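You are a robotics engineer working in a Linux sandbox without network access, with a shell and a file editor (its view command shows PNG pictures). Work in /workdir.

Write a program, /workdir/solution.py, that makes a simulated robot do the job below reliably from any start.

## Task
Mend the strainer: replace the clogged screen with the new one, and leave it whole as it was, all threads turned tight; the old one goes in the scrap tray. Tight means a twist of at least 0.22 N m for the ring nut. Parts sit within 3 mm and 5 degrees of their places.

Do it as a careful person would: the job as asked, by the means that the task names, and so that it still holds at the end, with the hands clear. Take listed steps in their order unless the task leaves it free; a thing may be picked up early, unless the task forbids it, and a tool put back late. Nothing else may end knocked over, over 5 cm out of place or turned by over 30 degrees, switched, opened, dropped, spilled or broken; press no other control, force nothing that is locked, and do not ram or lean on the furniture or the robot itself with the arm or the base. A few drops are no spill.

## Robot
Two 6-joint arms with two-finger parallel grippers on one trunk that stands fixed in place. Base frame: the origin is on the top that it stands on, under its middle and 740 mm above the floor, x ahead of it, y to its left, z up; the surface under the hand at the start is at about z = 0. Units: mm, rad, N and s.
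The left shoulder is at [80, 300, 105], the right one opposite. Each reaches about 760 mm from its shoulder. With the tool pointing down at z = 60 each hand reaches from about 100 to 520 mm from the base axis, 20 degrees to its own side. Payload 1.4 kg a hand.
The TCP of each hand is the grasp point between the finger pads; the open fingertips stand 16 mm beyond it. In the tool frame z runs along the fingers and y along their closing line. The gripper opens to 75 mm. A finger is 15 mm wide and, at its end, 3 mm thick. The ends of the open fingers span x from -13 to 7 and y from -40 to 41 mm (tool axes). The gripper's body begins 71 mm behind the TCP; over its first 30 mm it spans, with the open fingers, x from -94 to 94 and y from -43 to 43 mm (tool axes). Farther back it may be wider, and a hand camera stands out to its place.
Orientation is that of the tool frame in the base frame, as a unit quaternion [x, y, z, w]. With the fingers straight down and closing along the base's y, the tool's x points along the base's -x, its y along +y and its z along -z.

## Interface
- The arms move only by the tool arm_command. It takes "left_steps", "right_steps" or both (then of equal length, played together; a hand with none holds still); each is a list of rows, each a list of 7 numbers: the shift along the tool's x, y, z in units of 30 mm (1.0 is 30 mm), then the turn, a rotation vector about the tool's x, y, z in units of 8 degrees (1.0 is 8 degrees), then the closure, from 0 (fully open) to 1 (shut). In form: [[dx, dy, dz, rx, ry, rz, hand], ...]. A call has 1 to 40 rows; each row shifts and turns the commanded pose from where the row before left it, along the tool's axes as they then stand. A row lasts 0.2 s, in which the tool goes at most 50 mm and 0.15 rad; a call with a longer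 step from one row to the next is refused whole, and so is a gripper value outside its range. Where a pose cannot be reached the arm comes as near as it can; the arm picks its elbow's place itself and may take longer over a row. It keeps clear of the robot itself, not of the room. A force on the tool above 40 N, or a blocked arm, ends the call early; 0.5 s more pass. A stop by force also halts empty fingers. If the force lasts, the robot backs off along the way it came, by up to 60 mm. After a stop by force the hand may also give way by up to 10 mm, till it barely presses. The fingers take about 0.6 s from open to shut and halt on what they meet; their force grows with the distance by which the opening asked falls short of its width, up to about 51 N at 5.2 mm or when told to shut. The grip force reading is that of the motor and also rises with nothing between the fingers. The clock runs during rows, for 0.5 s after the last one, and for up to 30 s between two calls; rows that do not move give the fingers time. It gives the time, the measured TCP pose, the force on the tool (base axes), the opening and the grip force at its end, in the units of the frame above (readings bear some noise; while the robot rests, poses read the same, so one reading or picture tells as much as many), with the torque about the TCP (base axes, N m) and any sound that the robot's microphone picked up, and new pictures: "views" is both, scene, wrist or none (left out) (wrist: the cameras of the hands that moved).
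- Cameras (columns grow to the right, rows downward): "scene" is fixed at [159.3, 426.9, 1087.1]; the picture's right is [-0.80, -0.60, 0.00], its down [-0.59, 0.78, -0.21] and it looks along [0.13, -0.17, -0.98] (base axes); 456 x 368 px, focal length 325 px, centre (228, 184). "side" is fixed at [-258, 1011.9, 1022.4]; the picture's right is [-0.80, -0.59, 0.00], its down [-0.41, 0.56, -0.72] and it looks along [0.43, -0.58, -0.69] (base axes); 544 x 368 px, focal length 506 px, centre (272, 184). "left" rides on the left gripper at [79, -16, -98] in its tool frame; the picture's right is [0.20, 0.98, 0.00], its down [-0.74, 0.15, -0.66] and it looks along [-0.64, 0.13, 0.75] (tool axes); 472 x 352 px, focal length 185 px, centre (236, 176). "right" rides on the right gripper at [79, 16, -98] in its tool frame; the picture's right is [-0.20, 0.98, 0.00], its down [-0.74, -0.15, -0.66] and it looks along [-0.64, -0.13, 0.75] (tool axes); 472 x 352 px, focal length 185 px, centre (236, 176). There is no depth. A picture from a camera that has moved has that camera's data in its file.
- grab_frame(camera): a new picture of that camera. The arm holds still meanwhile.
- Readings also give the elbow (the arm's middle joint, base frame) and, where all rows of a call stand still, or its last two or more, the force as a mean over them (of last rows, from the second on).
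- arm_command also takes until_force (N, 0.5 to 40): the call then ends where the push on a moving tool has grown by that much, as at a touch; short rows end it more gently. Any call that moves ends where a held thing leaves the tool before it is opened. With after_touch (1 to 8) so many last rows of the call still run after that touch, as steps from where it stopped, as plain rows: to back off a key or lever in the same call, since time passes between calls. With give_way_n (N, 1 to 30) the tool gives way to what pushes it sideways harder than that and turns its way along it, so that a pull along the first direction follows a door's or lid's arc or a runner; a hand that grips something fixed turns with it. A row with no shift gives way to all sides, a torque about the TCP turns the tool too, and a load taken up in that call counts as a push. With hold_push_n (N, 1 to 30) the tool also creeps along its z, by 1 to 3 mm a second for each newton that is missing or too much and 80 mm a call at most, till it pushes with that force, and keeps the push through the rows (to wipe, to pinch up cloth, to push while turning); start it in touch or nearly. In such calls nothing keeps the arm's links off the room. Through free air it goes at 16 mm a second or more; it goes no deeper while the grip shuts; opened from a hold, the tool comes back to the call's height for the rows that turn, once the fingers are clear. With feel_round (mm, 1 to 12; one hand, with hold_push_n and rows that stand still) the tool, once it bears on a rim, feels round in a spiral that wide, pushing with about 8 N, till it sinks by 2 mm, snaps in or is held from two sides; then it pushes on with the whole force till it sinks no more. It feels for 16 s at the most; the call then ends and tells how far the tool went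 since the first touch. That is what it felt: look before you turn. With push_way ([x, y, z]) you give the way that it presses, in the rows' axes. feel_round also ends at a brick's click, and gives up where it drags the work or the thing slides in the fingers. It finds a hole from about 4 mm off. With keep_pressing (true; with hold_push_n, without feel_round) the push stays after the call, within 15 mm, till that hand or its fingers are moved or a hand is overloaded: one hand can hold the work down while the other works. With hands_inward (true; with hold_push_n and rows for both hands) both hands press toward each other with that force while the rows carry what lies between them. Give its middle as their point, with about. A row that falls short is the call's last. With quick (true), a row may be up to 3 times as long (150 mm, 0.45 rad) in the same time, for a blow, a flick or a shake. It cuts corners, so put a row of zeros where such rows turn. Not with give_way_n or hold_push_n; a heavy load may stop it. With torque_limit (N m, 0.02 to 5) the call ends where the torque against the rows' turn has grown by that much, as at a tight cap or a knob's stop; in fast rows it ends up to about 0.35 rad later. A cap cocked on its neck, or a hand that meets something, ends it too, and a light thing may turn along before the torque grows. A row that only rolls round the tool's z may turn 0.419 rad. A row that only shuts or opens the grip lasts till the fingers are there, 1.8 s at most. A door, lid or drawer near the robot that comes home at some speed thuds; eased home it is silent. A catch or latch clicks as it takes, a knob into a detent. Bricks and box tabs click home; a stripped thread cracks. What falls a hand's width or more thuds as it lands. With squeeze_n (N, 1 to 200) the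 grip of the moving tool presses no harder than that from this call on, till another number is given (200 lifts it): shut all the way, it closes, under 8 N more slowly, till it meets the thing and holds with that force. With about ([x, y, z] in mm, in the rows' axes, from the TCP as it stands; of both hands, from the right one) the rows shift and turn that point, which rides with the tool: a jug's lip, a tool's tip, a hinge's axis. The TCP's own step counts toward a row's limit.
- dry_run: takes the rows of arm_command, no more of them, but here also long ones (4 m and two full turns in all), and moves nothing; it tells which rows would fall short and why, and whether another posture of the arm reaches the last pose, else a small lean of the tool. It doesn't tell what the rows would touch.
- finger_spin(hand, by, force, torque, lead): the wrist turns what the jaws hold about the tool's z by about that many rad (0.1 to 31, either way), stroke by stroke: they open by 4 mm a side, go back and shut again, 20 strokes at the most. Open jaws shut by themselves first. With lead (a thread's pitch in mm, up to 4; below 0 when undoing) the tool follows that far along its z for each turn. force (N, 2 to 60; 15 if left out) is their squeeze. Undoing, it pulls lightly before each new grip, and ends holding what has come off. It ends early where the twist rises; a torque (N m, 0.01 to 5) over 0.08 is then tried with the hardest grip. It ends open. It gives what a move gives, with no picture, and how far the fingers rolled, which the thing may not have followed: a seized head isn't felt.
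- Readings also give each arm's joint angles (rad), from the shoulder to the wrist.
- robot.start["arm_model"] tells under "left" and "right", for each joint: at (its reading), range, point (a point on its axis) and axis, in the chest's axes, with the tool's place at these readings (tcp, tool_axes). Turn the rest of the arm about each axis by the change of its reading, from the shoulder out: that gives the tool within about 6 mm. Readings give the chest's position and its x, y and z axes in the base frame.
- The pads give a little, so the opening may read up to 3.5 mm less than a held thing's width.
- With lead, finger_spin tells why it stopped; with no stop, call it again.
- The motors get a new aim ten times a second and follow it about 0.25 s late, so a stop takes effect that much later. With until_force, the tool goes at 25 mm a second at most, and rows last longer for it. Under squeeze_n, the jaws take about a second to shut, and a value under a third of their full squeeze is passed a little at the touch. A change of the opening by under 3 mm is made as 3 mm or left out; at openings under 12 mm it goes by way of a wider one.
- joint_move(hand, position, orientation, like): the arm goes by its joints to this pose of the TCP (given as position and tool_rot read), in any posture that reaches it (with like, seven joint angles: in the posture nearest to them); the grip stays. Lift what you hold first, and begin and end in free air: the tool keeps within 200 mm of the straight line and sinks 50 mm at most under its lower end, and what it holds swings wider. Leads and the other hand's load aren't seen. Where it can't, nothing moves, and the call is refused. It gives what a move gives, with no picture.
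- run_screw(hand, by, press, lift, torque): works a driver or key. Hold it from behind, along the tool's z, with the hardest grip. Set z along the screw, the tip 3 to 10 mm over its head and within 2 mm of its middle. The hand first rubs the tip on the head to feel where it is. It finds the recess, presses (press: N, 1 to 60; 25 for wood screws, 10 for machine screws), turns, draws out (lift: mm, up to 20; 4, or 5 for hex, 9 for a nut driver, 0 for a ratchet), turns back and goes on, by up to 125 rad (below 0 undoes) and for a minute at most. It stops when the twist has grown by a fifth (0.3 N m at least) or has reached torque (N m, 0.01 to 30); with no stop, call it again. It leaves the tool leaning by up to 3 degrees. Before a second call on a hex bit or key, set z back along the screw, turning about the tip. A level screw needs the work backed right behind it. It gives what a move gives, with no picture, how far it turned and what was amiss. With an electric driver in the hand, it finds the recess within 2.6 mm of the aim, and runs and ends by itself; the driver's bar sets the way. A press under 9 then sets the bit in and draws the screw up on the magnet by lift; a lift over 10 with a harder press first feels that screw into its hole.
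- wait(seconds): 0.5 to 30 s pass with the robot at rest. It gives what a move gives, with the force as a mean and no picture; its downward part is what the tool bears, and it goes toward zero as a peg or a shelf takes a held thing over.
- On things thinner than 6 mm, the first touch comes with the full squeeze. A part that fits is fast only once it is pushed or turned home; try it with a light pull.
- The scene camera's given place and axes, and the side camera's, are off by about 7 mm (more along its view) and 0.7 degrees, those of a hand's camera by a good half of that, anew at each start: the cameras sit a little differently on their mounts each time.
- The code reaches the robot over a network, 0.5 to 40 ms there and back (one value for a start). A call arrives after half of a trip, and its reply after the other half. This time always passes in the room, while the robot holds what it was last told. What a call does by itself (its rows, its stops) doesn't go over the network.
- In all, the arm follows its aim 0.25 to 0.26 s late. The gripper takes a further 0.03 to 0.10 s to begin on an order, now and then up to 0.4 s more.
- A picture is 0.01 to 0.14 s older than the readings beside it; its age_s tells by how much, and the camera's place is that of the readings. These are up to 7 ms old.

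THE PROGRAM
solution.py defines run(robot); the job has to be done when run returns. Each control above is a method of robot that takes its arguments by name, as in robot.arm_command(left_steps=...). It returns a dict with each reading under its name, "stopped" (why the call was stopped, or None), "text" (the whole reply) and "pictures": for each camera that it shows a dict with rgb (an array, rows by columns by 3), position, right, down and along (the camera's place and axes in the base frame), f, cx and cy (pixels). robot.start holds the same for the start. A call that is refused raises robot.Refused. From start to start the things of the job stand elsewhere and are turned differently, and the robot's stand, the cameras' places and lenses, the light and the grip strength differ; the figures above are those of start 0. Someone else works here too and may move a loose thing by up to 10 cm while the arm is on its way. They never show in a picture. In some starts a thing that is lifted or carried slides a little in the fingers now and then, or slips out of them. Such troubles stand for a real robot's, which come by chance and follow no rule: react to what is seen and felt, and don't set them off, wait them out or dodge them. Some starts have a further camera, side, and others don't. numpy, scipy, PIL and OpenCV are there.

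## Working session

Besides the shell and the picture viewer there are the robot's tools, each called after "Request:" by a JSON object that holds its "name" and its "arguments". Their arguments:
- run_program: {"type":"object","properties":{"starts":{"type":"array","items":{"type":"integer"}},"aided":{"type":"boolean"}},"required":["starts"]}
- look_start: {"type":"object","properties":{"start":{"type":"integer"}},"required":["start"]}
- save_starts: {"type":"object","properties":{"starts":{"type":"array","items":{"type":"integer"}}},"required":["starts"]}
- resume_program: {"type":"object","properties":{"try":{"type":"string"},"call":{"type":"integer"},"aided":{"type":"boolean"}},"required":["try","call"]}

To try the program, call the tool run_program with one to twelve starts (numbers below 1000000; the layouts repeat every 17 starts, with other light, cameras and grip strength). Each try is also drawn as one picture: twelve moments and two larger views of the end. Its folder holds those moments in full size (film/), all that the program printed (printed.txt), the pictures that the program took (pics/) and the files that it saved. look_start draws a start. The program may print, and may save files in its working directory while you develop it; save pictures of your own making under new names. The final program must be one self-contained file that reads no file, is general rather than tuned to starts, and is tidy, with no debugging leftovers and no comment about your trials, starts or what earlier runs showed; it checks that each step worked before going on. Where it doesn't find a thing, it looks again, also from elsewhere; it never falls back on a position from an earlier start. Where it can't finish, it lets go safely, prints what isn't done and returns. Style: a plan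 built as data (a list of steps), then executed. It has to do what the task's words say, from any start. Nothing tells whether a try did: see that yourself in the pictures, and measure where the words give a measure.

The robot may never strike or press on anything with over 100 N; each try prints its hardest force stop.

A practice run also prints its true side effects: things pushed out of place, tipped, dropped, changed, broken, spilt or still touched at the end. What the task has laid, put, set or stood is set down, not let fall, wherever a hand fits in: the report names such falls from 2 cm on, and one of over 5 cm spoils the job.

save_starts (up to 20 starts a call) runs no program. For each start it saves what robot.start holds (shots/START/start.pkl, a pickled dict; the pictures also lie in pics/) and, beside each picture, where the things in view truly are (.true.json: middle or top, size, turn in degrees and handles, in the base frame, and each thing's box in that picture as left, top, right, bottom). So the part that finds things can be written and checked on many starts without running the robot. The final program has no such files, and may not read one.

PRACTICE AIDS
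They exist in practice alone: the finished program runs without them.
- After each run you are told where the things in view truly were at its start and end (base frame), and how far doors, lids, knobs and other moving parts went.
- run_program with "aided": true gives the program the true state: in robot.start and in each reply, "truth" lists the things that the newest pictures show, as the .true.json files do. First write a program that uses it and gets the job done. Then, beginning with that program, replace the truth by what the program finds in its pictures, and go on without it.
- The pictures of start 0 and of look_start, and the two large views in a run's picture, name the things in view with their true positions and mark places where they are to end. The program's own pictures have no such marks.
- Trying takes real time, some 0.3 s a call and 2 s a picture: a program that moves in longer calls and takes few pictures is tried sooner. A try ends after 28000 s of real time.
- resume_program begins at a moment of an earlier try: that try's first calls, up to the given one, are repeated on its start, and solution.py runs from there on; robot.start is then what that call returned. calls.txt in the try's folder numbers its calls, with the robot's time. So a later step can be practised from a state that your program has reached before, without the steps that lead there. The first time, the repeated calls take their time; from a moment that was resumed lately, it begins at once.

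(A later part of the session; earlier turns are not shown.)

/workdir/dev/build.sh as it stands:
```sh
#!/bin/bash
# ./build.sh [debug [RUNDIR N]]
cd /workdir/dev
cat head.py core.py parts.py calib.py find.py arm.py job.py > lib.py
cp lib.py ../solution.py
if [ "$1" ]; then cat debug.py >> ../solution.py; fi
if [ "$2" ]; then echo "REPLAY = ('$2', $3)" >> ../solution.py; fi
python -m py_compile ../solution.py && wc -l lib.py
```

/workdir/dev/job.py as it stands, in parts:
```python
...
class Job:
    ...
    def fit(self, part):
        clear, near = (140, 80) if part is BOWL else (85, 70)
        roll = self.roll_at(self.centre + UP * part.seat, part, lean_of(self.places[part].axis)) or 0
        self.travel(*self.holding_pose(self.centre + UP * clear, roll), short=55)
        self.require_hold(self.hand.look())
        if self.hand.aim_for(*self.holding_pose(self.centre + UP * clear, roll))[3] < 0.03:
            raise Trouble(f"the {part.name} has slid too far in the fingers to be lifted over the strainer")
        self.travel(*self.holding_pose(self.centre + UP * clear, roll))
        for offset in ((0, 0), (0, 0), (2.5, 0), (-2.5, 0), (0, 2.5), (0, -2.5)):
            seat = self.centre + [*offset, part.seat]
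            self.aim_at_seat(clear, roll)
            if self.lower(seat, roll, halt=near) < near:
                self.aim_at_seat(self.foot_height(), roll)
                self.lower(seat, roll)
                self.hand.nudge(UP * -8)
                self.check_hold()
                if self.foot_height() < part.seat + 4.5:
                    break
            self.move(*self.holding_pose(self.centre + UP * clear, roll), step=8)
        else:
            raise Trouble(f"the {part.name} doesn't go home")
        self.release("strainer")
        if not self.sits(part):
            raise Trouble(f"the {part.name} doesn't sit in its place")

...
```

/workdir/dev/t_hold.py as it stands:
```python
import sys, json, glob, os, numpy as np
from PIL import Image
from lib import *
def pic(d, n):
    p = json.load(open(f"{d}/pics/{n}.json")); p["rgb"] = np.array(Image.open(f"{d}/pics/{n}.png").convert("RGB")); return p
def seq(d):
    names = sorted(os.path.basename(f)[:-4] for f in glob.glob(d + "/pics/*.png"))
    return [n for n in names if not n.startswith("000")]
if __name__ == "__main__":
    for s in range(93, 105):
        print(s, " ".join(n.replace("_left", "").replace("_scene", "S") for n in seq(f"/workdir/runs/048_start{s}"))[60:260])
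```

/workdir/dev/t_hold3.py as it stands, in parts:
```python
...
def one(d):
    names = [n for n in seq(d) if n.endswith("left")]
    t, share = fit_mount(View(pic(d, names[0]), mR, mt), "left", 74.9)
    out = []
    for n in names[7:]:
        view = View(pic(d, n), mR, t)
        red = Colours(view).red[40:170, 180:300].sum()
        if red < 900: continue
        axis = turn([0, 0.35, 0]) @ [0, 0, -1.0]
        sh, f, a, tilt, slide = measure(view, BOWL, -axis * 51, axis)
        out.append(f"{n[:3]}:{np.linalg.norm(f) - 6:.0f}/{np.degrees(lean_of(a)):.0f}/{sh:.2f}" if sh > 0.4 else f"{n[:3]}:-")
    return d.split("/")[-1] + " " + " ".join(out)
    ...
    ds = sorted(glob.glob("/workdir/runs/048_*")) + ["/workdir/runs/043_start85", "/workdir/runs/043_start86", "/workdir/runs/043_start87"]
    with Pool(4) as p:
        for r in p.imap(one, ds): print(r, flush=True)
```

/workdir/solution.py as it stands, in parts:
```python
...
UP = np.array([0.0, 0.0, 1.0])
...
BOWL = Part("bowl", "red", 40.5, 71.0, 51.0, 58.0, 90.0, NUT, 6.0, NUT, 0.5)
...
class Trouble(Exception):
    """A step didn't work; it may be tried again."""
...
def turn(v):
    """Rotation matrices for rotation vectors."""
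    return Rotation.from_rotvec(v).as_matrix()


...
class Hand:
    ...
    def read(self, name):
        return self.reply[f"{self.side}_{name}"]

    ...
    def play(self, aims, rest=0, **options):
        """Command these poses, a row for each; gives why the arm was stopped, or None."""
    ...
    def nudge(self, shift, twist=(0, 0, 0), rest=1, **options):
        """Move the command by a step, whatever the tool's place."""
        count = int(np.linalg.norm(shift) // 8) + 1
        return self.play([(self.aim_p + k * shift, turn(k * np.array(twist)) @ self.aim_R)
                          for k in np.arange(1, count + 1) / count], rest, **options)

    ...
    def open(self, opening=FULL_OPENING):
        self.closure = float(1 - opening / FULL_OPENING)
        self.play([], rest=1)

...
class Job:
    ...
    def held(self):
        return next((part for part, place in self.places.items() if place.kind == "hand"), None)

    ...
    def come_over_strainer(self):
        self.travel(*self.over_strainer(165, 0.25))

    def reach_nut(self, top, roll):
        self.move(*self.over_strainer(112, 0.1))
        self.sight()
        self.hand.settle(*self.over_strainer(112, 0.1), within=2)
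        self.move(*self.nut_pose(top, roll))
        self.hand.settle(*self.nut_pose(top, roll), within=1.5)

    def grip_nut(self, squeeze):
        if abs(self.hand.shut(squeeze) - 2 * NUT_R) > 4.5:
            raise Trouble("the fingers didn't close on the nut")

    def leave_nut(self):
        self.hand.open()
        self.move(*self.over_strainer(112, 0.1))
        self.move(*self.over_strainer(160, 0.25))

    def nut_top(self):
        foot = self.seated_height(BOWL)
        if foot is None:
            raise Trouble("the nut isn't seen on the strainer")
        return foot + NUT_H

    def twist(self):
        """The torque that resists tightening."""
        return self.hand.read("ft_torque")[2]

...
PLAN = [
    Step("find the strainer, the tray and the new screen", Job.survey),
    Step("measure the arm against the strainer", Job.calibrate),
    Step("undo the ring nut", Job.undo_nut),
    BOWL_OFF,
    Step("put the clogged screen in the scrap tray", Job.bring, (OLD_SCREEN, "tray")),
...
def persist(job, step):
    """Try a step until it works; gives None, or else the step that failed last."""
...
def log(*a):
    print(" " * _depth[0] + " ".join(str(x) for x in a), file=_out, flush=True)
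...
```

```bash
cd /workdir; n=$(grep -n "FAULT" runs/049_start0/log.txt | head -1 | cut -d: -f1); sed -n "$n,+60p" runs/049_start0/log.txt | cut -c1-220
```

```text
  ** FAULT slide
  163 t243 n5 P [233.9 526.8  73.2] lag [ 1.4 -2.6 -7.3] F [0.6, 0.1, -0.8] Tz 0.0 gap 74.6 
  164 t245 n1 P [234.8 527.7  75.7] lag [ 2.3 -1.7 -4.8] F [-0.2, -0.6, 0.6] Tz 0.0 gap 39.4 
  165 t246 n2 P [233.7 526.4  78.9] lag [ 1.2 -3.  -7.6] F [0.2, 0.7, -1.8] Tz 0.02 gap 39.4 
  166 t247 n4 P [232.1 524.7 100.6] lag [ 1.2 -2.5 -8.2] F [0.9, -0.7, -1.4] Tz 0.0 gap 39.4 
 < pick_up None {bowl:hand[16.3 -0.  45.5][-19.6   0.  -53.8]}
 > fit bowl
  > roll_at [306.7 349.3  58. ] bowl 0.35
  < roll_at 0 
  > travel [306.5 349.3 188.3] R
   167 t249 n9 P [282.5 419.8 189.7] lag [-6.1 15.8 -6.7] F [0.9, 0.3, -0.4] Tz 0.03 gap 25.0 stopped in row 8 (left hand): the held thing left the tool; the commanded pose is now the measured one
   168 t250 n3 P [282.5 419.9 189.7] lag [0.  0.1 0. ] F [-0.5, 0.8, -0.5] Tz -0.01 gap 0.0 
   ! Trouble the bowl slipped out of the fingers
  ! Trouble the bowl slipped out of the fingers
 ! Trouble the bowl slipped out of the fingers
> empty_hand
> get_free
 > withdraw
  169 t252 n1 P [282.4 420.1 189.7] lag [-0.1  0.3  0. ] F [0.0, -0.3, 0.0] Tz -0.01 gap 74.9 
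> bring bowl table
 > search bowl
  > come_over_strainer
   > travel [306.7 349.3 165. ] R
    170 t253 n7 P [306.8 349.7 166.6] lag [0.1 0.4 1.6] F [0.2, 0.0, 1.4] Tz -0.02 gap 74.9 
  > seated_height bowl
   > sight
    171 look left scre[301, 350, 83] y48 t0 stra[252, 478, 35] y-58 t0 ring[252, 478, 10] y-17 t0 clog[304, 80, 43] y-143 t0 scra[300, 80, 20] y-90 t0
      cam [-0.   0.2  0.6  0.2  0.3  0. ] {plate:(63,1.02)}
   < sight view 
     part [306.7 349.3  58. ] [ 0.   0.  57.3] (0,0.00)
     part [306.7 349.3  58. ] [ 0.   0.  57.3] (0,0.00)
     part [306.7 349.3  58. ] [ 0.   0.  57.3] (0,0.00)
     part [306.7 349.3  58. ] [ 0.   0.  57.3] (0,0.00)
     part [306.7 349.3  58. ] [ 0.   0.  57.3] (0,0.00)
  > step_aside left 1.75
   > travel [ 24.4 496.8 200. ] R
    172 t258 n18 P [ 25.  496.7 198.5] lag [ 0.6 -0.1 -1.5] F [0.6, -0.4, -1.6] Tz 0.01 gap 74.9 
  173 look scene scre[301, 350, 83] y48 t0 stra[252, 478, 35] y-58 t0 ring[252, 478, 10] y-17 t0 clog[304, 80, 43] y-143 t0
  > travel [252.6 476.2 150. ] R
   174 t261 n13 P [251.2 476.8 152.4] lag [-1.3  0.6  2.4] F [-0.8, 0.3, 0.1] Tz -0.03 gap 74.9 
  > spot bowl
   175 look left scre[301, 350, 83] y48 t0 stra[252, 478, 35] y-58 t0 ring[252, 478, 10] y-17 t0 clog[304, 80, 43] y-143 t0 scra[300, 80, 20] y-90 t0
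     part [259.  478.5   0.4] [-0.2 -0.2 57.3] (59,0.97)
     part [259.  478.4   0.5] [-0.2 -0.2 57.3] (58,0.95)
  < spot True {bowl:table[258.9 478.4   0.4][ 0.   0.  57.3]}
 < search table[258.9 478.4   0.4][ 0.   0.  57.3] {bowl:table[258.9 478.4   0.4][ 0.   0.  57.3]}
< bring None {bowl:table[258.9 478.4   0.4][ 0.   0.  57.3]}
> bring new screen strainer
 > sits new screen
  > come_over_strainer
   > travel [306.7 349.3 165. ] R
    176 t263 n9 P [306.1 350.1 164.6] lag [-0.7  0.8 -0.4] F [-0.1, 0.8, 0.5] Tz 0.02 gap 74.9 
  > seated_height new screen
   > sight
    177 look left scre[301, 350, 83] y48 t0 stra[252, 478, 35] y-58 t0 ring[252, 478, 10] y-17 t0 clog[304, 80, 43] y-143 t0 scra[300, 80, 20] y-90 t0
      cam [-0.1  0.4 -0.3  0.2  0.2  0.3] {plate:(63,1.00)}
   < sight view 
     part [306.7 349.2  45.4] [-0.  -0.2 57.3] (53,0.98)
     part [306.7 349.2  45.4] [-0.  -0.2 57.3] (53,0.98)
     part [306.7 349.2  45.4] [-0.  -0.2 57.3] (53,0.98)
     part [306.8 349.3  47.5] [ 0.1 -0.1 57.3] (19,0.35)
```

View /workdir/runs/049_start15/film.png

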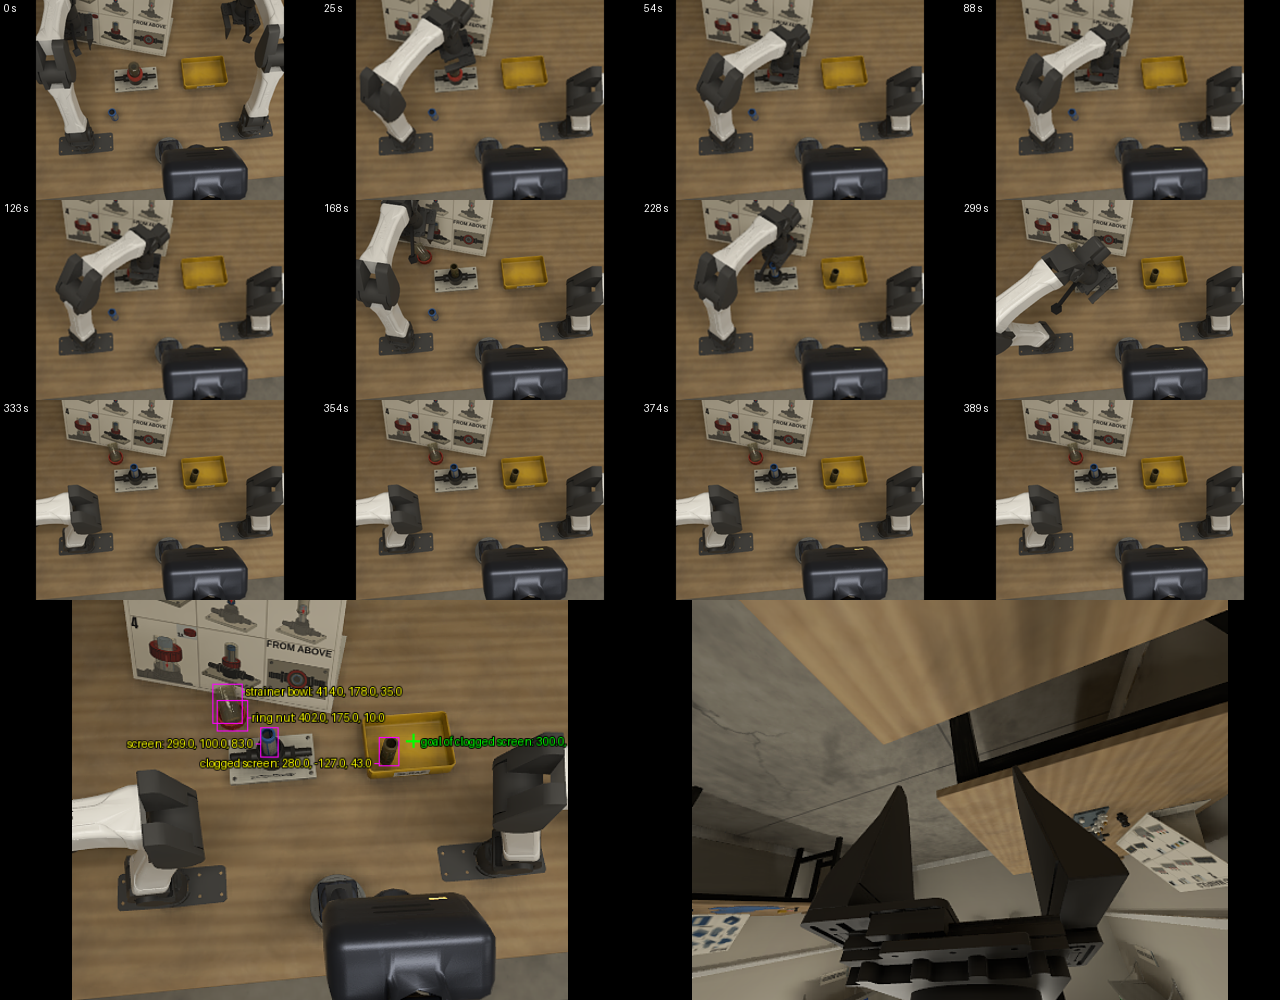

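```bash
cd /workdir/dev; cat > x18.py <<'E'

_plain = _run
def _run(robot):
    f, done = Job.free_place, []
    def free_place(self, part, leans):
        if part is BOWL and self.held() is BOWL and not done:
            done.append(1); log("** FAULT edge")
            A = turn(UP * self.yaw)
            return min((self.centre + A @ [s * 66, t * 63, 0] for s in (-1, 1) for t in (-1, 1)), key=self.hand.radius)
        return f(self, part, leans)
    Job.free_place = free_place
    _plain(robot)
E
./build.sh debug; cat x18.py >> ../solution.py
```

```text
1513 lib.py
```

Request:
{"name": "run_program", "arguments": {"starts": [2,3,8,12], "aided": true}}

```text
start 2: the program ran to its end; ended at 530 s after 380 calls; force stops 0; side effects: none; picture: runs/050_start2/film.png
truly, at the start (base frame, mm): screen middle [285.0, 219.0, 39.0], turned -17.0 degrees; strainer bowl middle [250.0, 50.0, 93.0], turned -90.0 degrees; ring nut middle [250.0, 50.0, 62.0], turned -90.0 degrees; clogged screen middle [250.0, 50.0, 83.0], turned -90.0 degrees; scrap tray top [250.0, -220.0, 4.0], turned -90.0 degrees; scrap tray middle [250.0, -220.0, 20.0], turned -90.0 degrees; leaflet middle [554.0, 55.0, 133.0], turned -94.0 degrees
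truly, at the end (base frame, mm): screen middle [250.0, 50.0, 83.0], turned -57.0 degrees; strainer bowl middle [250.0, 50.0, 93.0], turned -115.0 degrees; ring nut middle [250.0, 50.0, 62.0], turned -102.0 degrees; clogged screen middle [236.0, -176.0, 43.0], turned -107.0 degrees; scrap tray top [250.0, -220.0, 4.0], turned -90.0 degrees; scrap tray middle [250.0, -220.0, 20.0], turned -90.0 degrees
put the bowl and its nut back: the bowl doesn't go home
The strainer is mended.

start 3: the program ran to its end; ended at 407 s after 246 calls; force stops 0; side effects: none; picture: runs/050_start3/film.png
truly, at the start (base frame, mm): screen middle [365.0, 133.0, 39.0], turned 100.0 degrees; strainer bowl middle [300.0, 100.0, 93.0], turned -90.0 degrees; ring nut middle [300.0, 100.0, 62.0], turned -90.0 degrees; clogged screen middle [300.0, 100.0, 83.0], turned -90.0 degrees; scrap tray top [300.0, -170.0, 4.0], turned -90.0 degrees; scrap tray middle [300.0, -170.0, 20.0], turned -90.0 degrees; leaflet middle [551.0, 41.0, 133.0], turned -88.0 degrees
truly, at the end (base frame, mm): screen middle [300.0, 100.0, 83.0], turned 67.0 degrees; strainer bowl middle [300.0, 100.0, 93.0], turned -83.0 degrees; ring nut middle [300.0, 100.0, 62.0], turned -28.0 degrees; clogged screen middle [284.0, -126.0, 43.0], turned -113.0 degrees; scrap tray top [300.0, -170.0, 4.0], turned -90.0 degrees
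The strainer is mended.

start 8: the program ran to its end; ended at 440 s after 275 calls; force stops 0; side effects: none; picture: runs/050_start8/film.png
truly, at the start (base frame, mm): screen middle [375.0, 291.0, 39.0], turned -64.0 degrees; strainer bowl middle [354.0, 71.0, 93.0], turned -135.0 degrees; ring nut middle [354.0, 71.0, 62.0], turned -135.0 degrees; clogged screen middle [354.0, 71.0, 83.0], turned -135.0 degrees; scrap tray top [163.0, -120.0, 4.0], turned -135.0 degrees; scrap tray middle [163.0, -120.0, 20.0], turned -135.0 degrees; leaflet middle [507.0, -135.0, 133.0], turned -148.0 degrees
truly, at the end (base frame, mm): screen middle [353.0, 71.0, 83.0], turned -102.0 degrees; strainer bowl middle [353.0, 71.0, 93.0], turned -135.0 degrees; ring nut middle [354.0, 71.0, 62.0], turned -124.0 degrees; clogged screen middle [167.0, -98.0, 43.0], turned -176.0 degrees; scrap tray top [163.0, -120.0, 4.0], turned -135.0 degrees; scrap tray middle [163.0, -120.0, 20.0], turned -135.0 degrees
put the bowl and its nut back: the bowl has slid too far in the fingers to be lifted over the strainer
The strainer is mended.

start 12: the program ran to its end; ended at 419 s after 258 calls; force stops 0; side effects: none; picture: runs/050_start12/film.png
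truly, at the start (base frame, mm): screen middle [235.0, 153.0, 39.0], turned -179.0 degrees; strainer bowl middle [350.0, 50.0, 93.0], turned -90.0 degrees; ring nut middle [350.0, 50.0, 62.0], turned -90.0 degrees; clogged screen middle [350.0, 50.0, 83.0], turned -90.0 degrees; scrap tray top [350.0, -220.0, 4.0], turned -90.0 degrees; scrap tray middle [350.0, -220.0, 20.0], turned -90.0 degrees; leaflet middle [567.0, 59.0, 133.0], turned -90.0 degrees
truly, at the end (base frame, mm): screen middle [350.0, 50.0, 83.0], turned 179.0 degrees; strainer bowl middle [350.0, 50.0, 93.0], turned -85.0 degrees; ring nut middle [350.0, 50.0, 62.0], turned -67.0 degrees; clogged screen middle [332.0, -173.0, 43.0], turned -110.0 degrees; scrap tray top [350.0, -220.0, 4.0], turned -90.0 degrees
The strainer is mended.
```

```bash
cd /workdir/dev; python ana.py 49 50 2>&1 | cut -c1-230; n=$(grep -n "> fit bowl" ../runs/050_start2/log.txt | head -1 | cut -d: -f1); sed -n "$((n-12)),+75p" ../runs/050_start2/log.txt | grep -v "sight\|cam \[" | cut -c1-170
```

```text
049_start0 Fmax 13 (0.25,0.80) low 3 4 67 44 79 60 top 72.28 80.01 72.44 Tz 0.62 nosight 0 ['the bowl slipped out of the fingers']  MOVE@171 stra [228. 527.  35.]->[252. 478.  35.] t0
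049_start2 Fmax 13 (0.45,0) low 1 6 67 44 76 60 top 71.96 79.68 72.15 Tz 0.62 nosight 0  
049_start3 Fmax 12 (0.35,0.40) low 2 7 66 44 77 59 top 72.04 79.87 72.22 Tz 0.51 nosight 0  
049_start4 Fmax 10 (0.45,0)(0.35,-0.40) low 4 4 70 45 80 60 top 72.43 79.61 72.19 Tz 0.61 nosight 0  
049_start5 Fmax 10 (0.65,0) low 2 7 68 44 80 60 top 72.30 80.21 72.25 Tz 0.61 nosight 0  
049_start8 Fmax 11  low 1 4 70 44 79 61 top 72.24 79.95 72.53 Tz 0.63 nosight 0  
049_start9 Fmax 11 (0.45,0)(0.35,0.80) low 0 5 66 44 79 60 top 72.30 79.87 72.28 Tz 0.61 nosight 0  
049_start11 Fmax 10 (0.65,0)(0.15,0) low 4 7 69 44 79 60 top 71.91 79.70 72.11 Tz 0.53 nosight 1  
049_start12 Fmax 11 (0.65,0) low 2 7 67 44 79 60 top 72.30 80.06 72.51 Tz 0.59 nosight 0  
049_start13 Fmax 14 (0.15,0) low 1 7 67 44 75 60 top 72.43 80.08 72.40 Tz 0.72 nosight 0  
049_start15 Fmax 10 (0.05,0.40) low 6 69 44 top 72.36 Tz nosight 0 ["the bowl isn't found where it can be taken", 'the bowl slipped out of the fingers']  TILT@79 stra [419. 228.  35.] 126 TILT@81 stra [419. 228.  35.] 126 TILT@83 
049_start16 Fmax 11  low 1 8 67 44 78 60 top 72.28 80.13 72.20 Tz 0.57 nosight 0  
050_start2 Fmax 11 (0.45,0)(0.35,0.40) low 12 6 69 44 132 132 78 80 107 108 105 -11 76 60 top 72.17 79.79 72.18 Tz 0.56 nosight 2 ["the bowl doesn't go home"]  TILT@87 stra [179. 115.  40.] 18 TILT@88 stra [179. 115.  40.] 18 TILT
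050_start3 Fmax 12 (0.25,0.40) low 12 7 66 44 79 51 top 72.01 80.27 72.43 Tz 0.62 nosight 0   TILT@83 stra [226. 168.  39.] 16 TILT@84 stra [226. 168.  39.] 16 TILT@86 stra [226. 168.  39.] 16 TILT@93 stra [226. 168.  39.] 16 TILT
050_start8 Fmax 11  low 11 5 69 45 6 80 60 top 72.18 80.08 72.43 Tz 0.67 nosight 0 ['the bowl has slid too far in the fingers to be lifted over the strainer']  TILT@83 stra [255.  74.  39.] 18 TILT@84 stra [255.  74.  39.] 18 TILT
050_start12 Fmax 14 (0.65,0) low 11 6 65 44 75 60 top 72.48 80.03 72.44 Tz 0.6 nosight 0  
    159 look left scre[250, 50, 83] y-49 t0 stra[179, 115, 40] y-90 t18 ring[186, 115, 17] y-46 t14 clog[236, -176, 43] y-107 t0 scra[250, -220, 20] y-90 t0
      part [196.3 100.7  -0. ] [-0.1  0.1 57.3] (26,0.43)
      part [196.7 100.8   0. ] [-0.1  0.1 57.3] (28,0.46)
      part [194.2 102.5   9.4] [-14.2   0.7  55.5] (59,1.00)
      part [194.2 102.5   9.4] [-14.2   0.7  55.5] (59,1.00)
   < spot True {bowl:table[187.9 102.8   9.4][ 0.   0.  57.3]}
  < approach True {bowl:table[187.9 102.8   9.4][ 0.   0.  57.3]}
  > close_on bowl
   160 t246 n1 P [187.5 102.8  60.5] lag [-0.9  0.8  1.5] F [0.1, -0.3, 0.8] Tz -0.04 gap 36.5 
  < close_on None {bowl:hand[17.3  0.  48.1][-19.8  -0.  -53.8]}
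  161 t248 n4 P [186.4 104.6  87.6] lag [-1.7  2.4 -3. ] F [0.2, 1.1, -1.6] Tz -0.04 gap 36.5 
 < pick_up None {bowl:hand[17.3  0.  48.1][-19.8  -0.  -53.8]}
 > fit bowl
  > roll_at [255.8  37.   58. ] bowl 0.35
  < roll_at 0 
  > travel [255.6  37.3 191.1] R
   162 t250 n7 P [208.7  84.2 196.8] lag [-0.9  1.9 -2.6] F [-1.2, 0.3, -1.6] Tz 0.03 gap 36.2 
  163 look left scre[250, 50, 83] y-49 t0 stra[195, 103, 176] y-104 t18 ring[203, 98, 146] y-56 t18 clog[236, -176, 43] y-107 t0 scra[250, -220, 20] y-90 t0
  > require_hold view
   > measure_hold view
      part [20.2  1.  53.4] [-20.3   0.3 -53.6] (37,0.61)
      part [19.5  0.5 59.8] [-18.3  -0.  -54.3] (25,0.41)
      part [21.5  1.  67.1] [-17.9   0.4 -54.4] (21,0.35)
      part [21.5 -0.1 73.7] [-16.6  -0.  -54.8] (7,0.11)
      part [29.7  0.  83.7] [-19.4   0.  -53.9] (2,0.03)
      part [18.6  1.3 53.1] [-18.7   0.3 -54.1] (34,0.56)
      part [18.9  0.6 42.9] [-22.6  -0.  -52.7] (15,0.25)
      part [23.6  0.7 51.2] [-25.    0.1 -51.6] (35,0.58)
      part [29.6  0.7 57. ] [-26.9   0.2 -50.6] (21,0.34)
      part [38.   0.1 61.6] [-30.3   0.  -48.6] (1,0.02)
      part [42.6 -0.  69.6] [-30.1   0.  -48.8] (2,0.03)
      part [46.2 -0.  76.1] [-29.9  -0.  -48.9] (2,0.03)
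      part [23.3  0.8 49.6] [-24.8   0.2 -51.6] (30,0.49)
      part [21.2 -0.  39.4] [-27.7   0.  -50.2] (11,0.18)
      part [15.4  1.5 57. ] [-14.1   0.4 -55.5] (37,0.62)
      part [13.8  1.  61.8] [-12.7   0.2 -55.9] (21,0.35)
      part [13.3  0.1 72.8] [-10.2  -0.  -56.4] (21,0.35)
      part [11.9  0.6 79.5] [ -8.7   0.1 -56.6] (24,0.40)
      part [10.5  1.  85. ] [ -7.5   0.2 -56.8] (23,0.38)
      part [12.4  0.1 51.7] [-12.8   0.  -55.8] (11,0.18)
      part [ 6.5 -0.1 41.6] [ -9.1  -0.  -56.6] (2,0.03)
   < measure_hold True {bowl:hand[13.9  1.6 51.2][-14.1   0.4 -55.5]}
  < require_hold None {bowl:hand[13.9  1.6 51.2][-14.1   0.4 -55.5]}
  > travel [255.   35.5 193.1] R
   164 t252 n7 P [255.1  36.3 195.8] lag [0.  0.9 2.8] F [-0.7, 1.6, 0.6] Tz 0.02 gap 36.2 
  > aim_at_seat 140 0
    165 look left scre[250, 50, 83] y-49 t0 stra[243, 57, 177] y-117 t14 ring[248, 53, 146] y-68 t14 clog[236, -176, 43] y-107 t0 scra[250, -220, 20] y-90 t0
   > require_hold view
    > measure_hold view
       part [18.4  1.1 54.7] [-17.4   0.2 -54.6] (31,0.51)
       part [15.7  0.1 66. ] [-12.6  -0.  -55.9] (23,0.38)
       part [15.   0.8 73.7] [-10.8   0.1 -56.3] (21,0.35)
       part [12.8  0.9 78.8] [ -9.    0.2 -56.6] (26,0.43)
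       part [14.8  0.1 88.6] [ -9.2   0.  -56.5] (6,0.10)
       part [17.3  1.3 54.4] [-15.8   0.3 -55.1] (29,0.48)
       part [18.   0.9 45.2] [-18.9  -0.  -54.1] (22,0.36)
       part [21.7  0.8 52.1] [-21.7   0.1 -53. ] (35,0.57)
       part [27.   1.1 59.3] [-23.1   0.3 -52.4] (26,0.43)
       part [28.3 -0.3 68.1] [-21.7  -0.1 -53. ] (3,0.05)
       part [37.8  0.  75.4] [-25.2   0.  -51.5] (1,0.02)
       part [42.   0.1 81.8] [-25.6  -0.  -51.2] (3,0.05)
       part [22.1  0.8 50.8] [-22.1   0.2 -52.9] (37,0.61)
       part [19.8  0.4 41.9] [-23.6   0.  -52.2] (16,0.26)
       part [14.1  1.1 58.3] [-11.7   0.3 -56.1] (26,0.43)
       part [ 8.9  0.1 68.3] [ -6.4   0.1 -56.9] (16,0.27)
       part [ 8.  -0.3 75.3] [ -5.1  -0.1 -57.1] (20,0.34)
       part [10.8  0.6 81.3] [ -6.8   0.1 -56.9] (27,0.45)
       part [ 8.8  0.7 88.2] [ -5.2   0.2 -57.1] (18,0.30)
       part [ 6.6 -0.1 52.7] [ -5.6  -0.  -57. ] (6,0.10)
       part [ 4.4 -0.2 43.7] [ -4.2  -0.  -57.1] (1,0.02)
    < measure_hold True {bowl:hand[19.8  0.8 45.3][-22.1   0.2 -52.9]}
   < require_hold None {bowl:hand[19.8  0.8 45.3][-22.1   0.2 -52.9]}
   166 t253 n1 P [255.7  36.4 184.9] lag [ 0.3  1.1 -1.9] F [1.4, -1.5, 2.7] Tz 0.03 gap 36.2 
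```

```bash
cd /workdir; for p in bowl "new screen"; do echo "$p"; for f in runs/04[279]_*/log.txt runs/050_*/log.txt runs/029_*/log.txt runs/019_*/log.txt runs/017_*/log.txt; do grep -A4 "> fit $p" $f | grep -o "gap [0-9.]*"; done | sort -k2 -n | uniq -c | awk '{printf "%s x%s  ", $3, $1}'; echo; done
```

```text
bowl
8.5 x1  19.7 x1  25.0 x1  36.2 x1  39.0 x2  39.1 x2  39.2 x3  39.3 x6  39.4 x14  39.5 x6  39.6 x5  39.7 x5  39.8 x6  39.9 x3  40.0 x12  40.1 x2  40.2 x4  40.3 x1  40.4 x2  40.6 x1  
new screen
26.4 x4  26.5 x2  26.6 x12  26.7 x9  26.8 x4  26.9 x11  27.0 x21  27.1 x2  27.2 x9  27.3 x1  
```

```bash
cd /workdir/dev; python - <<'E'
s=open('job.py').read()
old='''        clear, near = (140, 80) if part is BOWL else (85, 70)
'''
new='''        if self.hand.read("finger_gap") < part.width - 3:
            raise Trouble(f"the {part.name} sits askew in the fingers")
        clear, near = (140, 80) if part is BOWL else (85, 70)
'''
assert old in s; s=s.replace(old,new)
open('job.py','w').write(s)
E
./build.sh; cp ../solution.py ../keep/v8.py; python -c "import ast;ast.parse(open('../solution.py').read())"; grep -c "FAULT\|pickle\|truth" ../solution.py; awk 'length>132' ../solution.py | wc -l
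```

```text
1515 lib.py
0
0
```

Request:
{"name": "run_program", "arguments": {"starts": [105,106,107,108,109,110,111,112,113,114,115,116]}}

```text
start 105: the program ran to its end; ended at 412 s after 249 calls; force stops 0; side effects: none; picture: runs/051_start105/film.png
truly, at the start (base frame, mm): screen middle [365.0, 133.0, 39.0], turned 100.0 degrees; strainer bowl middle [300.0, 100.0, 93.0], turned -90.0 degrees; ring nut middle [300.0, 100.0, 62.0], turned -90.0 degrees; clogged screen middle [300.0, 100.0, 83.0], turned -90.0 degrees; scrap tray top [300.0, -170.0, 4.0], turned -90.0 degrees; scrap tray middle [300.0, -170.0, 20.0], turned -90.0 degrees; leaflet middle [551.0, 41.0, 133.0], turned -88.0 degrees
truly, at the end (base frame, mm): screen middle [300.0, 100.0, 83.0], turned 64.0 degrees; strainer bowl middle [300.0, 100.0, 93.0], turned -85.0 degrees; ring nut middle [300.0, 100.0, 62.0], turned -68.0 degrees; clogged screen middle [289.0, -132.0, 43.0], turned -112.0 degrees; scrap tray top [300.0, -170.0, 4.0], turned -90.0 degrees
The strainer is mended.

start 106: the program ran to its end; ended at 423 s after 256 calls; force stops 0; side effects: none; picture: runs/051_start106/film.png
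truly, at the start (base frame, mm): screen middle [246.0, 191.0, 39.0], turned -163.0 degrees; strainer bowl middle [250.0, 50.0, 93.0], turned -90.0 degrees; ring nut middle [250.0, 50.0, 62.0], turned -90.0 degrees; clogged screen middle [250.0, 50.0, 83.0], turned -90.0 degrees; scrap tray top [250.0, -220.0, 4.0], turned -90.0 degrees; scrap tray middle [250.0, -220.0, 20.0], turned -90.0 degrees; leaflet middle [479.0, -21.0, 133.0], turned -99.0 degrees
truly, at the end (base frame, mm): screen middle [250.0, 50.0, 83.0], turned -164.0 degrees; strainer bowl middle [250.0, 50.0, 93.0], turned -91.0 degrees; ring nut middle [250.0, 50.0, 62.0], turned -79.0 degrees; clogged screen middle [230.0, -180.0, 43.0], turned -106.0 degrees; scrap tray top [250.0, -220.0, 4.0], turned -90.0 degrees; scrap tray middle [250.0, -220.0, 20.0], turned -90.0 degrees
The strainer is mended.

start 107: the program ran to its end; ended at 412 s after 253 calls; force stops 0; side effects: none; picture: runs/051_start107/film.png
truly, at the start (base frame, mm): screen middle [228.0, 156.0, 39.0], turned 127.0 degrees; strainer bowl middle [350.0, 50.0, 93.0], turned -90.0 degrees; ring nut middle [350.0, 50.0, 62.0], turned -90.0 degrees; clogged screen middle [350.0, 50.0, 83.0], turned -90.0 degrees; scrap tray top [350.0, -220.0, 4.0], turned -90.0 degrees; scrap tray middle [350.0, -220.0, 20.0], turned -90.0 degrees; leaflet middle [578.0, 77.0, 133.0], turned -82.0 degrees
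truly, at the end (base frame, mm): screen middle [351.0, 50.0, 83.0], turned 126.0 degrees; strainer bowl middle [351.0, 50.0, 93.0], turned -88.0 degrees; ring nut middle [350.0, 50.0, 62.0], turned -79.0 degrees; clogged screen middle [341.0, -180.0, 43.0], turned -108.0 degrees; scrap tray top [350.0, -220.0, 4.0], turned -90.0 degrees
The strainer is mended.

start 108: the program ran to its end; ended at 415 s after 257 calls; force stops 0; side effects: none; picture: runs/051_start108/film.png
truly, at the start (base frame, mm): screen middle [302.0, 438.0, 39.0], turned 49.0 degrees; strainer bowl middle [250.0, 300.0, 93.0], turned -90.0 degrees; ring nut middle [250.0, 300.0, 62.0], turned -90.0 degrees; clogged screen middle [250.0, 300.0, 83.0], turned -90.0 degrees; scrap tray top [250.0, 30.0, 4.0], turned -90.0 degrees; leaflet middle [482.0, 403.0, 133.0], turned -101.0 degrees; scrap tray middle [250.0, 30.0, 20.0], turned -90.0 degrees
truly, at the end (base frame, mm): screen middle [249.0, 300.0, 83.0], turned 14.0 degrees; strainer bowl middle [250.0, 300.0, 93.0], turned -91.0 degrees; ring nut middle [250.0, 300.0, 62.0], turned -77.0 degrees; clogged screen middle [252.0, 31.0, 43.0], turned -143.0 degrees; scrap tray top [250.0, 30.0, 4.0], turned -90.0 degrees
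The strainer is mended.

start 109: the program ran to its end; ended at 409 s after 246 calls; force stops 0; side effects: none; picture: runs/051_start109/film.png
truly, at the start (base frame, mm): screen middle [265.0, 469.0, 39.0], turned -157.0 degrees; strainer bowl middle [300.0, 200.0, 93.0], turned -90.0 degrees; ring nut middle [300.0, 200.0, 62.0], turned -90.0 degrees; clogged screen middle [300.0, 200.0, 83.0], turned -90.0 degrees; scrap tray top [300.0, -70.0, 4.0], turned -90.0 degrees; leaflet middle [582.0, 228.0, 133.0], turned -92.0 degrees; scrap tray middle [300.0, -70.0, 20.0], turned -90.0 degrees
truly, at the end (base frame, mm): screen middle [300.0, 200.0, 83.0], turned 141.0 degrees; strainer bowl middle [300.0, 200.0, 93.0], turned -92.0 degrees; ring nut middle [300.0, 200.0, 62.0], turned -82.0 degrees; clogged screen middle [284.0, -27.0, 43.0], turned -122.0 degrees; scrap tray top [300.0, -70.0, 4.0], turned -90.0 degrees
The strainer is mended.

start 110: the program ran to its end; ended at 433 s after 276 calls; force stops 0; side effects: none; picture: runs/051_start110/film.png
truly, at the start (base frame, mm): screen middle [375.0, 291.0, 39.0], turned -64.0 degrees; strainer bowl middle [354.0, 71.0, 93.0], turned -135.0 degrees; ring nut middle [354.0, 71.0, 62.0], turned -135.0 degrees; clogged screen middle [354.0, 71.0, 83.0], turned -135.0 degrees; scrap tray top [163.0, -120.0, 4.0], turned -135.0 degrees; scrap tray middle [163.0, -120.0, 20.0], turned -135.0 degrees; leaflet middle [507.0, -137.0, 133.0], turned -148.0 degrees
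truly, at the end (base frame, mm): screen middle [353.0, 71.0, 83.0], turned -99.0 degrees; strainer bowl middle [354.0, 70.0, 93.0], turned -136.0 degrees; ring nut middle [354.0, 71.0, 62.0], turned -151.0 degrees; clogged screen middle [161.0, -86.0, 43.0], turned -171.0 degrees; scrap tray top [163.0, -120.0, 4.0], turned -135.0 degrees; scrap tray middle [163.0, -120.0, 20.0], turned -135.0 degrees
The strainer is mended.

start 111: the program ran to its end; ended at 403 s after 246 calls; force stops 0; side effects: none; picture: runs/051_start111/film.png
truly, at the start (base frame, mm): screen middle [101.0, 146.0, 39.0], turned -59.0 degrees; strainer bowl middle [300.0, 100.0, 93.0], turned -90.0 degrees; ring nut middle [300.0, 100.0, 62.0], turned -90.0 degrees; clogged screen middle [300.0, 100.0, 83.0], turned -90.0 degrees; scrap tray top [300.0, -170.0, 4.0], turned -90.0 degrees; scrap tray middle [300.0, -170.0, 20.0], turned -90.0 degrees; leaflet middle [526.0, 62.0, 133.0], turned -91.0 degrees
truly, at the end (base frame, mm): screen middle [300.0, 101.0, 83.0], turned -1.0 degrees; strainer bowl middle [300.0, 100.0, 93.0], turned -89.0 degrees; ring nut middle [300.0, 100.0, 62.0], turned -82.0 degrees; clogged screen middle [282.0, -125.0, 43.0], turned -113.0 degrees; scrap tray top [300.0, -170.0, 4.0], turned -90.0 degrees
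The strainer is mended.

start 112: the program ran to its end; ended at 429 s after 269 calls; force stops 0; side effects: none; picture: runs/051_start112/film.png
truly, at the start (base frame, mm): screen middle [225.0, 97.0, 39.0], turned 178.0 degrees; strainer bowl middle [350.0, 150.0, 93.0], turned -90.0 degrees; ring nut middle [350.0, 150.0, 62.0], turned -90.0 degrees; clogged screen middle [350.0, 150.0, 83.0], turned -90.0 degrees; scrap tray top [350.0, -120.0, 4.0], turned -90.0 degrees; leaflet middle [535.0, 266.0, 133.0], turned -78.0 degrees; scrap tray middle [350.0, -120.0, 20.0], turned -90.0 degrees
truly, at the end (base frame, mm): screen middle [350.0, 150.0, 83.0], turned -160.0 degrees; strainer bowl middle [350.0, 150.0, 93.0], turned -89.0 degrees; ring nut middle [350.0, 150.0, 62.0], turned -80.0 degrees; clogged screen middle [331.0, -84.0, 43.0], turned -117.0 degrees; scrap tray top [350.0, -120.0, 4.0], turned -90.0 degrees
The strainer is mended.

start 113: the program ran to its end; ended at 408 s after 244 calls; force stops 0; side effects: none; picture: runs/051_start113/film.png
truly, at the start (base frame, mm): screen middle [178.0, 168.0, 39.0], turned 115.0 degrees; strainer bowl middle [350.0, 50.0, 93.0], turned -90.0 degrees; ring nut middle [350.0, 50.0, 62.0], turned -90.0 degrees; clogged screen middle [350.0, 50.0, 83.0], turned -90.0 degrees; scrap tray top [350.0, -220.0, 4.0], turned -90.0 degrees; scrap tray middle [350.0, -220.0, 20.0], turned -90.0 degrees; leaflet middle [568.0, -38.0, 133.0], turned -102.0 degrees
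truly, at the end (base frame, mm): screen middle [350.0, 50.0, 83.0], turned 98.0 degrees; strainer bowl middle [350.0, 50.0, 93.0], turned -85.0 degrees; ring nut middle [350.0, 50.0, 62.0], turned -82.0 degrees; clogged screen middle [337.0, -177.0, 43.0], turned -108.0 degrees; scrap tray top [350.0, -220.0, 4.0], turned -90.0 degrees; scrap tray middle [350.0, -220.0, 20.0], turned -90.0 degrees
The strainer is mended.

start 114: the program ran to its end; ended at 404 s after 245 calls; force stops 0; side effects: none; picture: runs/051_start114/film.png
truly, at the start (base frame, mm): screen middle [235.0, 153.0, 39.0], turned -179.0 degrees; strainer bowl middle [350.0, 50.0, 93.0], turned -90.0 degrees; ring nut middle [350.0, 50.0, 62.0], turned -90.0 degrees; clogged screen middle [350.0, 50.0, 83.0], turned -90.0 degrees; scrap tray top [350.0, -220.0, 4.0], turned -90.0 degrees; scrap tray middle [350.0, -220.0, 20.0], turned -90.0 degrees; leaflet middle [567.0, 59.0, 133.0], turned -90.0 degrees
truly, at the end (base frame, mm): screen middle [350.0, 50.0, 83.0], turned -179.0 degrees; strainer bowl middle [350.0, 50.0, 93.0], turned -88.0 degrees; ring nut middle [350.0, 50.0, 62.0], turned -83.0 degrees; clogged screen middle [333.0, -181.0, 43.0], turned -109.0 degrees; scrap tray top [350.0, -220.0, 4.0], turned -90.0 degrees
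The strainer is mended.

start 115: the program ran to its end; ended at 410 s after 251 calls; force stops 0; side effects: none; picture: runs/051_start115/film.png
truly, at the start (base frame, mm): screen middle [216.0, 383.0, 39.0], turned -86.0 degrees; strainer bowl middle [200.0, 200.0, 93.0], turned -90.0 degrees; ring nut middle [200.0, 200.0, 62.0], turned -90.0 degrees; clogged screen middle [200.0, 200.0, 83.0], turned -90.0 degrees; scrap tray top [200.0, -70.0, 4.0], turned -90.0 degrees; leaflet middle [450.0, 302.0, 133.0], turned -95.0 degrees; scrap tray middle [200.0, -70.0, 20.0], turned -90.0 degrees
truly, at the end (base frame, mm): screen middle [200.0, 200.0, 83.0], turned -150.0 degrees; strainer bowl middle [200.0, 201.0, 93.0], turned -70.0 degrees; ring nut middle [200.0, 200.0, 62.0], turned -75.0 degrees; clogged screen middle [196.0, -59.0, 43.0], turned -118.0 degrees; scrap tray top [200.0, -70.0, 4.0], turned -90.0 degrees
The strainer is mended.

start 116: the program ran to its end; ended at 429 s after 268 calls; force stops 0; side effects: none; picture: runs/051_start116/film.png
truly, at the start (base frame, mm): screen middle [281.0, 480.0, 39.0], turned -62.0 degrees; strainer bowl middle [300.0, 350.0, 93.0], turned -90.0 degrees; ring nut middle [300.0, 350.0, 62.0], turned -90.0 degrees; clogged screen middle [300.0, 350.0, 83.0], turned -90.0 degrees; scrap tray top [300.0, 80.0, 4.0], turned -90.0 degrees; leaflet middle [565.0, 243.0, 133.0], turned -99.0 degrees; scrap tray middle [300.0, 80.0, 20.0], turned -90.0 degrees
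truly, at the end (base frame, mm): screen middle [301.0, 350.0, 83.0], turned -115.0 degrees; strainer bowl middle [300.0, 350.0, 93.0], turned -87.0 degrees; ring nut middle [300.0, 350.0, 62.0], turned -79.0 degrees; clogged screen middle [302.0, 88.0, 43.0], turned -148.0 degrees; scrap tray top [300.0, 80.0, 4.0], turned -90.0 degrees
The strainer is mended.
```

```bash
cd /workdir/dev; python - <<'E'
from t_hold import *
for s in (109,110,112,116):
    print(s, " ".join(n.replace("_left", "").replace("_scene", "S") for n in seq(f"/workdir/runs/051_start{s}")))
E
sed -i 's#ds = sorted.*#ds = sorted(glob.glob("/workdir/runs/%s_*" % sys.argv[1]))#; s#with Pool(4)#with Pool(2)#; s#if sh > 0.4 else f"{n\[:3\]}:-")#if sh > 0.4 and np.linalg.norm(f) < 86 else "")#' t_hold3.py; OMP_NUM_THREADS=1 python t_hold3.py 051 | tr -s ' '
```

```text
109 001S 009S 012 014 017 019 020S 022 024 086S 088 095 097 109 110S 112 120S 121 140S 141S 144 146 149 154 156 164 178 179S 181 183 186 191 193 211 226 227 229 231 283
110 001S 009S 012 014 017 019 020S 022 024 087S 089 095 097 109 110S 112 121S 122 140S 141S 144 146 149 155 157 166 181 182S 184 186 189 193 196 216 225 244 258 259 261 263 313
112 001S 009S 012 014 017 019 020S 022 024 088S 090 099 101 116 117S 119 130S 131 150S 151S 154 156 160 167 169 180 196 197S 199 201 204 210 212 231 247 248 250 252 307
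116 001S 009S 011 014 016 019 020S 022 024 085S 087 097 099 109 110S 112 122S 123 137S 138S 141 143 147 152 154 163 177 178S 181 183 188 194 196 216 229 230 232 234 305
051_start105 095:52/19/0.97 097:51/19/0.97 189:45/19/1.00 193:50/19/0.95 196:51/19/0.98 213:50/20/1.00 232:50/10/0.86 
051_start106 096:50/18/0.95 099:50/19/0.98 190:44/19/1.00 196:49/19/0.97 198:49/19/0.97 221:48/20/0.97 243:44/9/0.95 
051_start107 098:52/20/0.95 100:52/20/0.95 191:44/19/0.98 197:54/20/0.95 199:54/20/0.95 218:54/21/0.95 237:46/10/0.90 
051_start108 095:50/18/1.00 097:50/19/1.00 192:42/19/0.92 198:51/20/0.97 200:50/20/0.95 220:50/20/0.98 238:50/9/0.95 
051_start109 095:50/12/1.00 097:50/12/0.97 186:44/13/1.00 191:49/13/0.98 193:49/13/0.98 211:48/14/0.98 231:49/8/1.00 
051_start110 095:50/19/0.97 097:49/19/0.98 189:45/19/0.98 193:49/19/0.98 196:49/19/0.97 216:49/20/0.95 225:52/16/0.98 244:52/16/0.98 263:48/10/0.93 
051_start111 094:50/19/0.97 096:50/19/0.95 186:46/20/0.98 190:50/19/0.97 193:49/19/0.97 213:49/20/0.98 232:49/10/0.93 
051_start112 099:50/19/0.98 101:50/19/1.00 204:47/20/0.97 210:53/20/0.89 212:53/20/0.93 231:52/22/1.00 252:53/12/0.87 
051_start113 094:51/20/0.98 096:51/20/0.95 184:43/19/0.97 188:65/19/0.98 191:65/19/0.98 210:65/20/0.98 230:50/11/0.72 
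051_start114 094:50/19/0.97 096:50/19/0.97 185:46/19/0.97 190:49/19/0.93 193:49/19/0.97 211:48/20/0.97 231:50/11/0.92 
051_start115 097:64/19/1.00 099:64/19/0.92 189:45/19/0.77 194:50/19/0.90 196:50/19/0.97 218:50/20/0.92 237:45/11/0.79 
051_start116 097:51/20/1.00 099:51/19/1.00 188:45/19/0.97 194:52/20/0.88 196:51/20/0.95 216:51/21/0.97 234:41/9/0.98 
```

View /workdir/runs/051_start110/film.png

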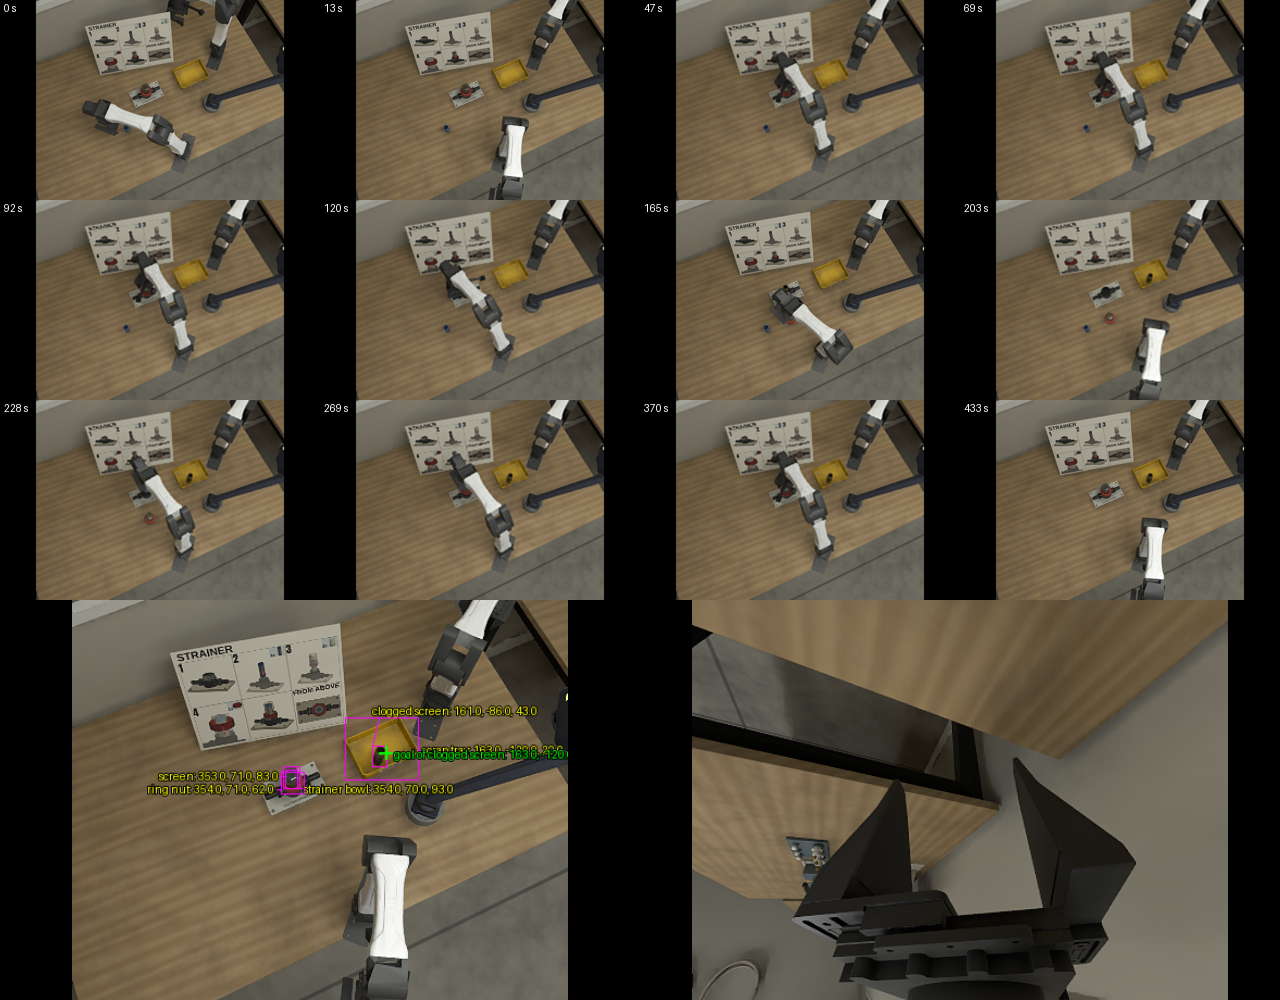

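```bash
cd /workdir/dev; cat > x19.py <<'E'

def _breakaway(job, label):
    job.come_over_strainer()
    top = job.nut_top()
    job.reach_nut(top, 0.0); job.grip_nut(50); job.hand.play([], rest=2)
    out = []
    for _ in range(22):
        job.hand.nudge(np.zeros(3), UP * 0.02, rest=2)
        out.append(-job.twist())
    print(label, "peak %.2f, afterwards %.2f:" % (max(out), np.median(out[-4:])), " ".join("%.2f" % v for v in out[:14]))
    job.leave_nut()
def _run(robot):
    job = Job(robot)
    for k, step in enumerate(PLAN):
        if k == 2: _breakaway(job, "as found")
        if step is PLAN[-1]: _breakaway(job, "as left ")
        persist(job, step)
E
./build.sh debug; cat x19.py >> ../solution.py
```

```text
1515 lib.py
```

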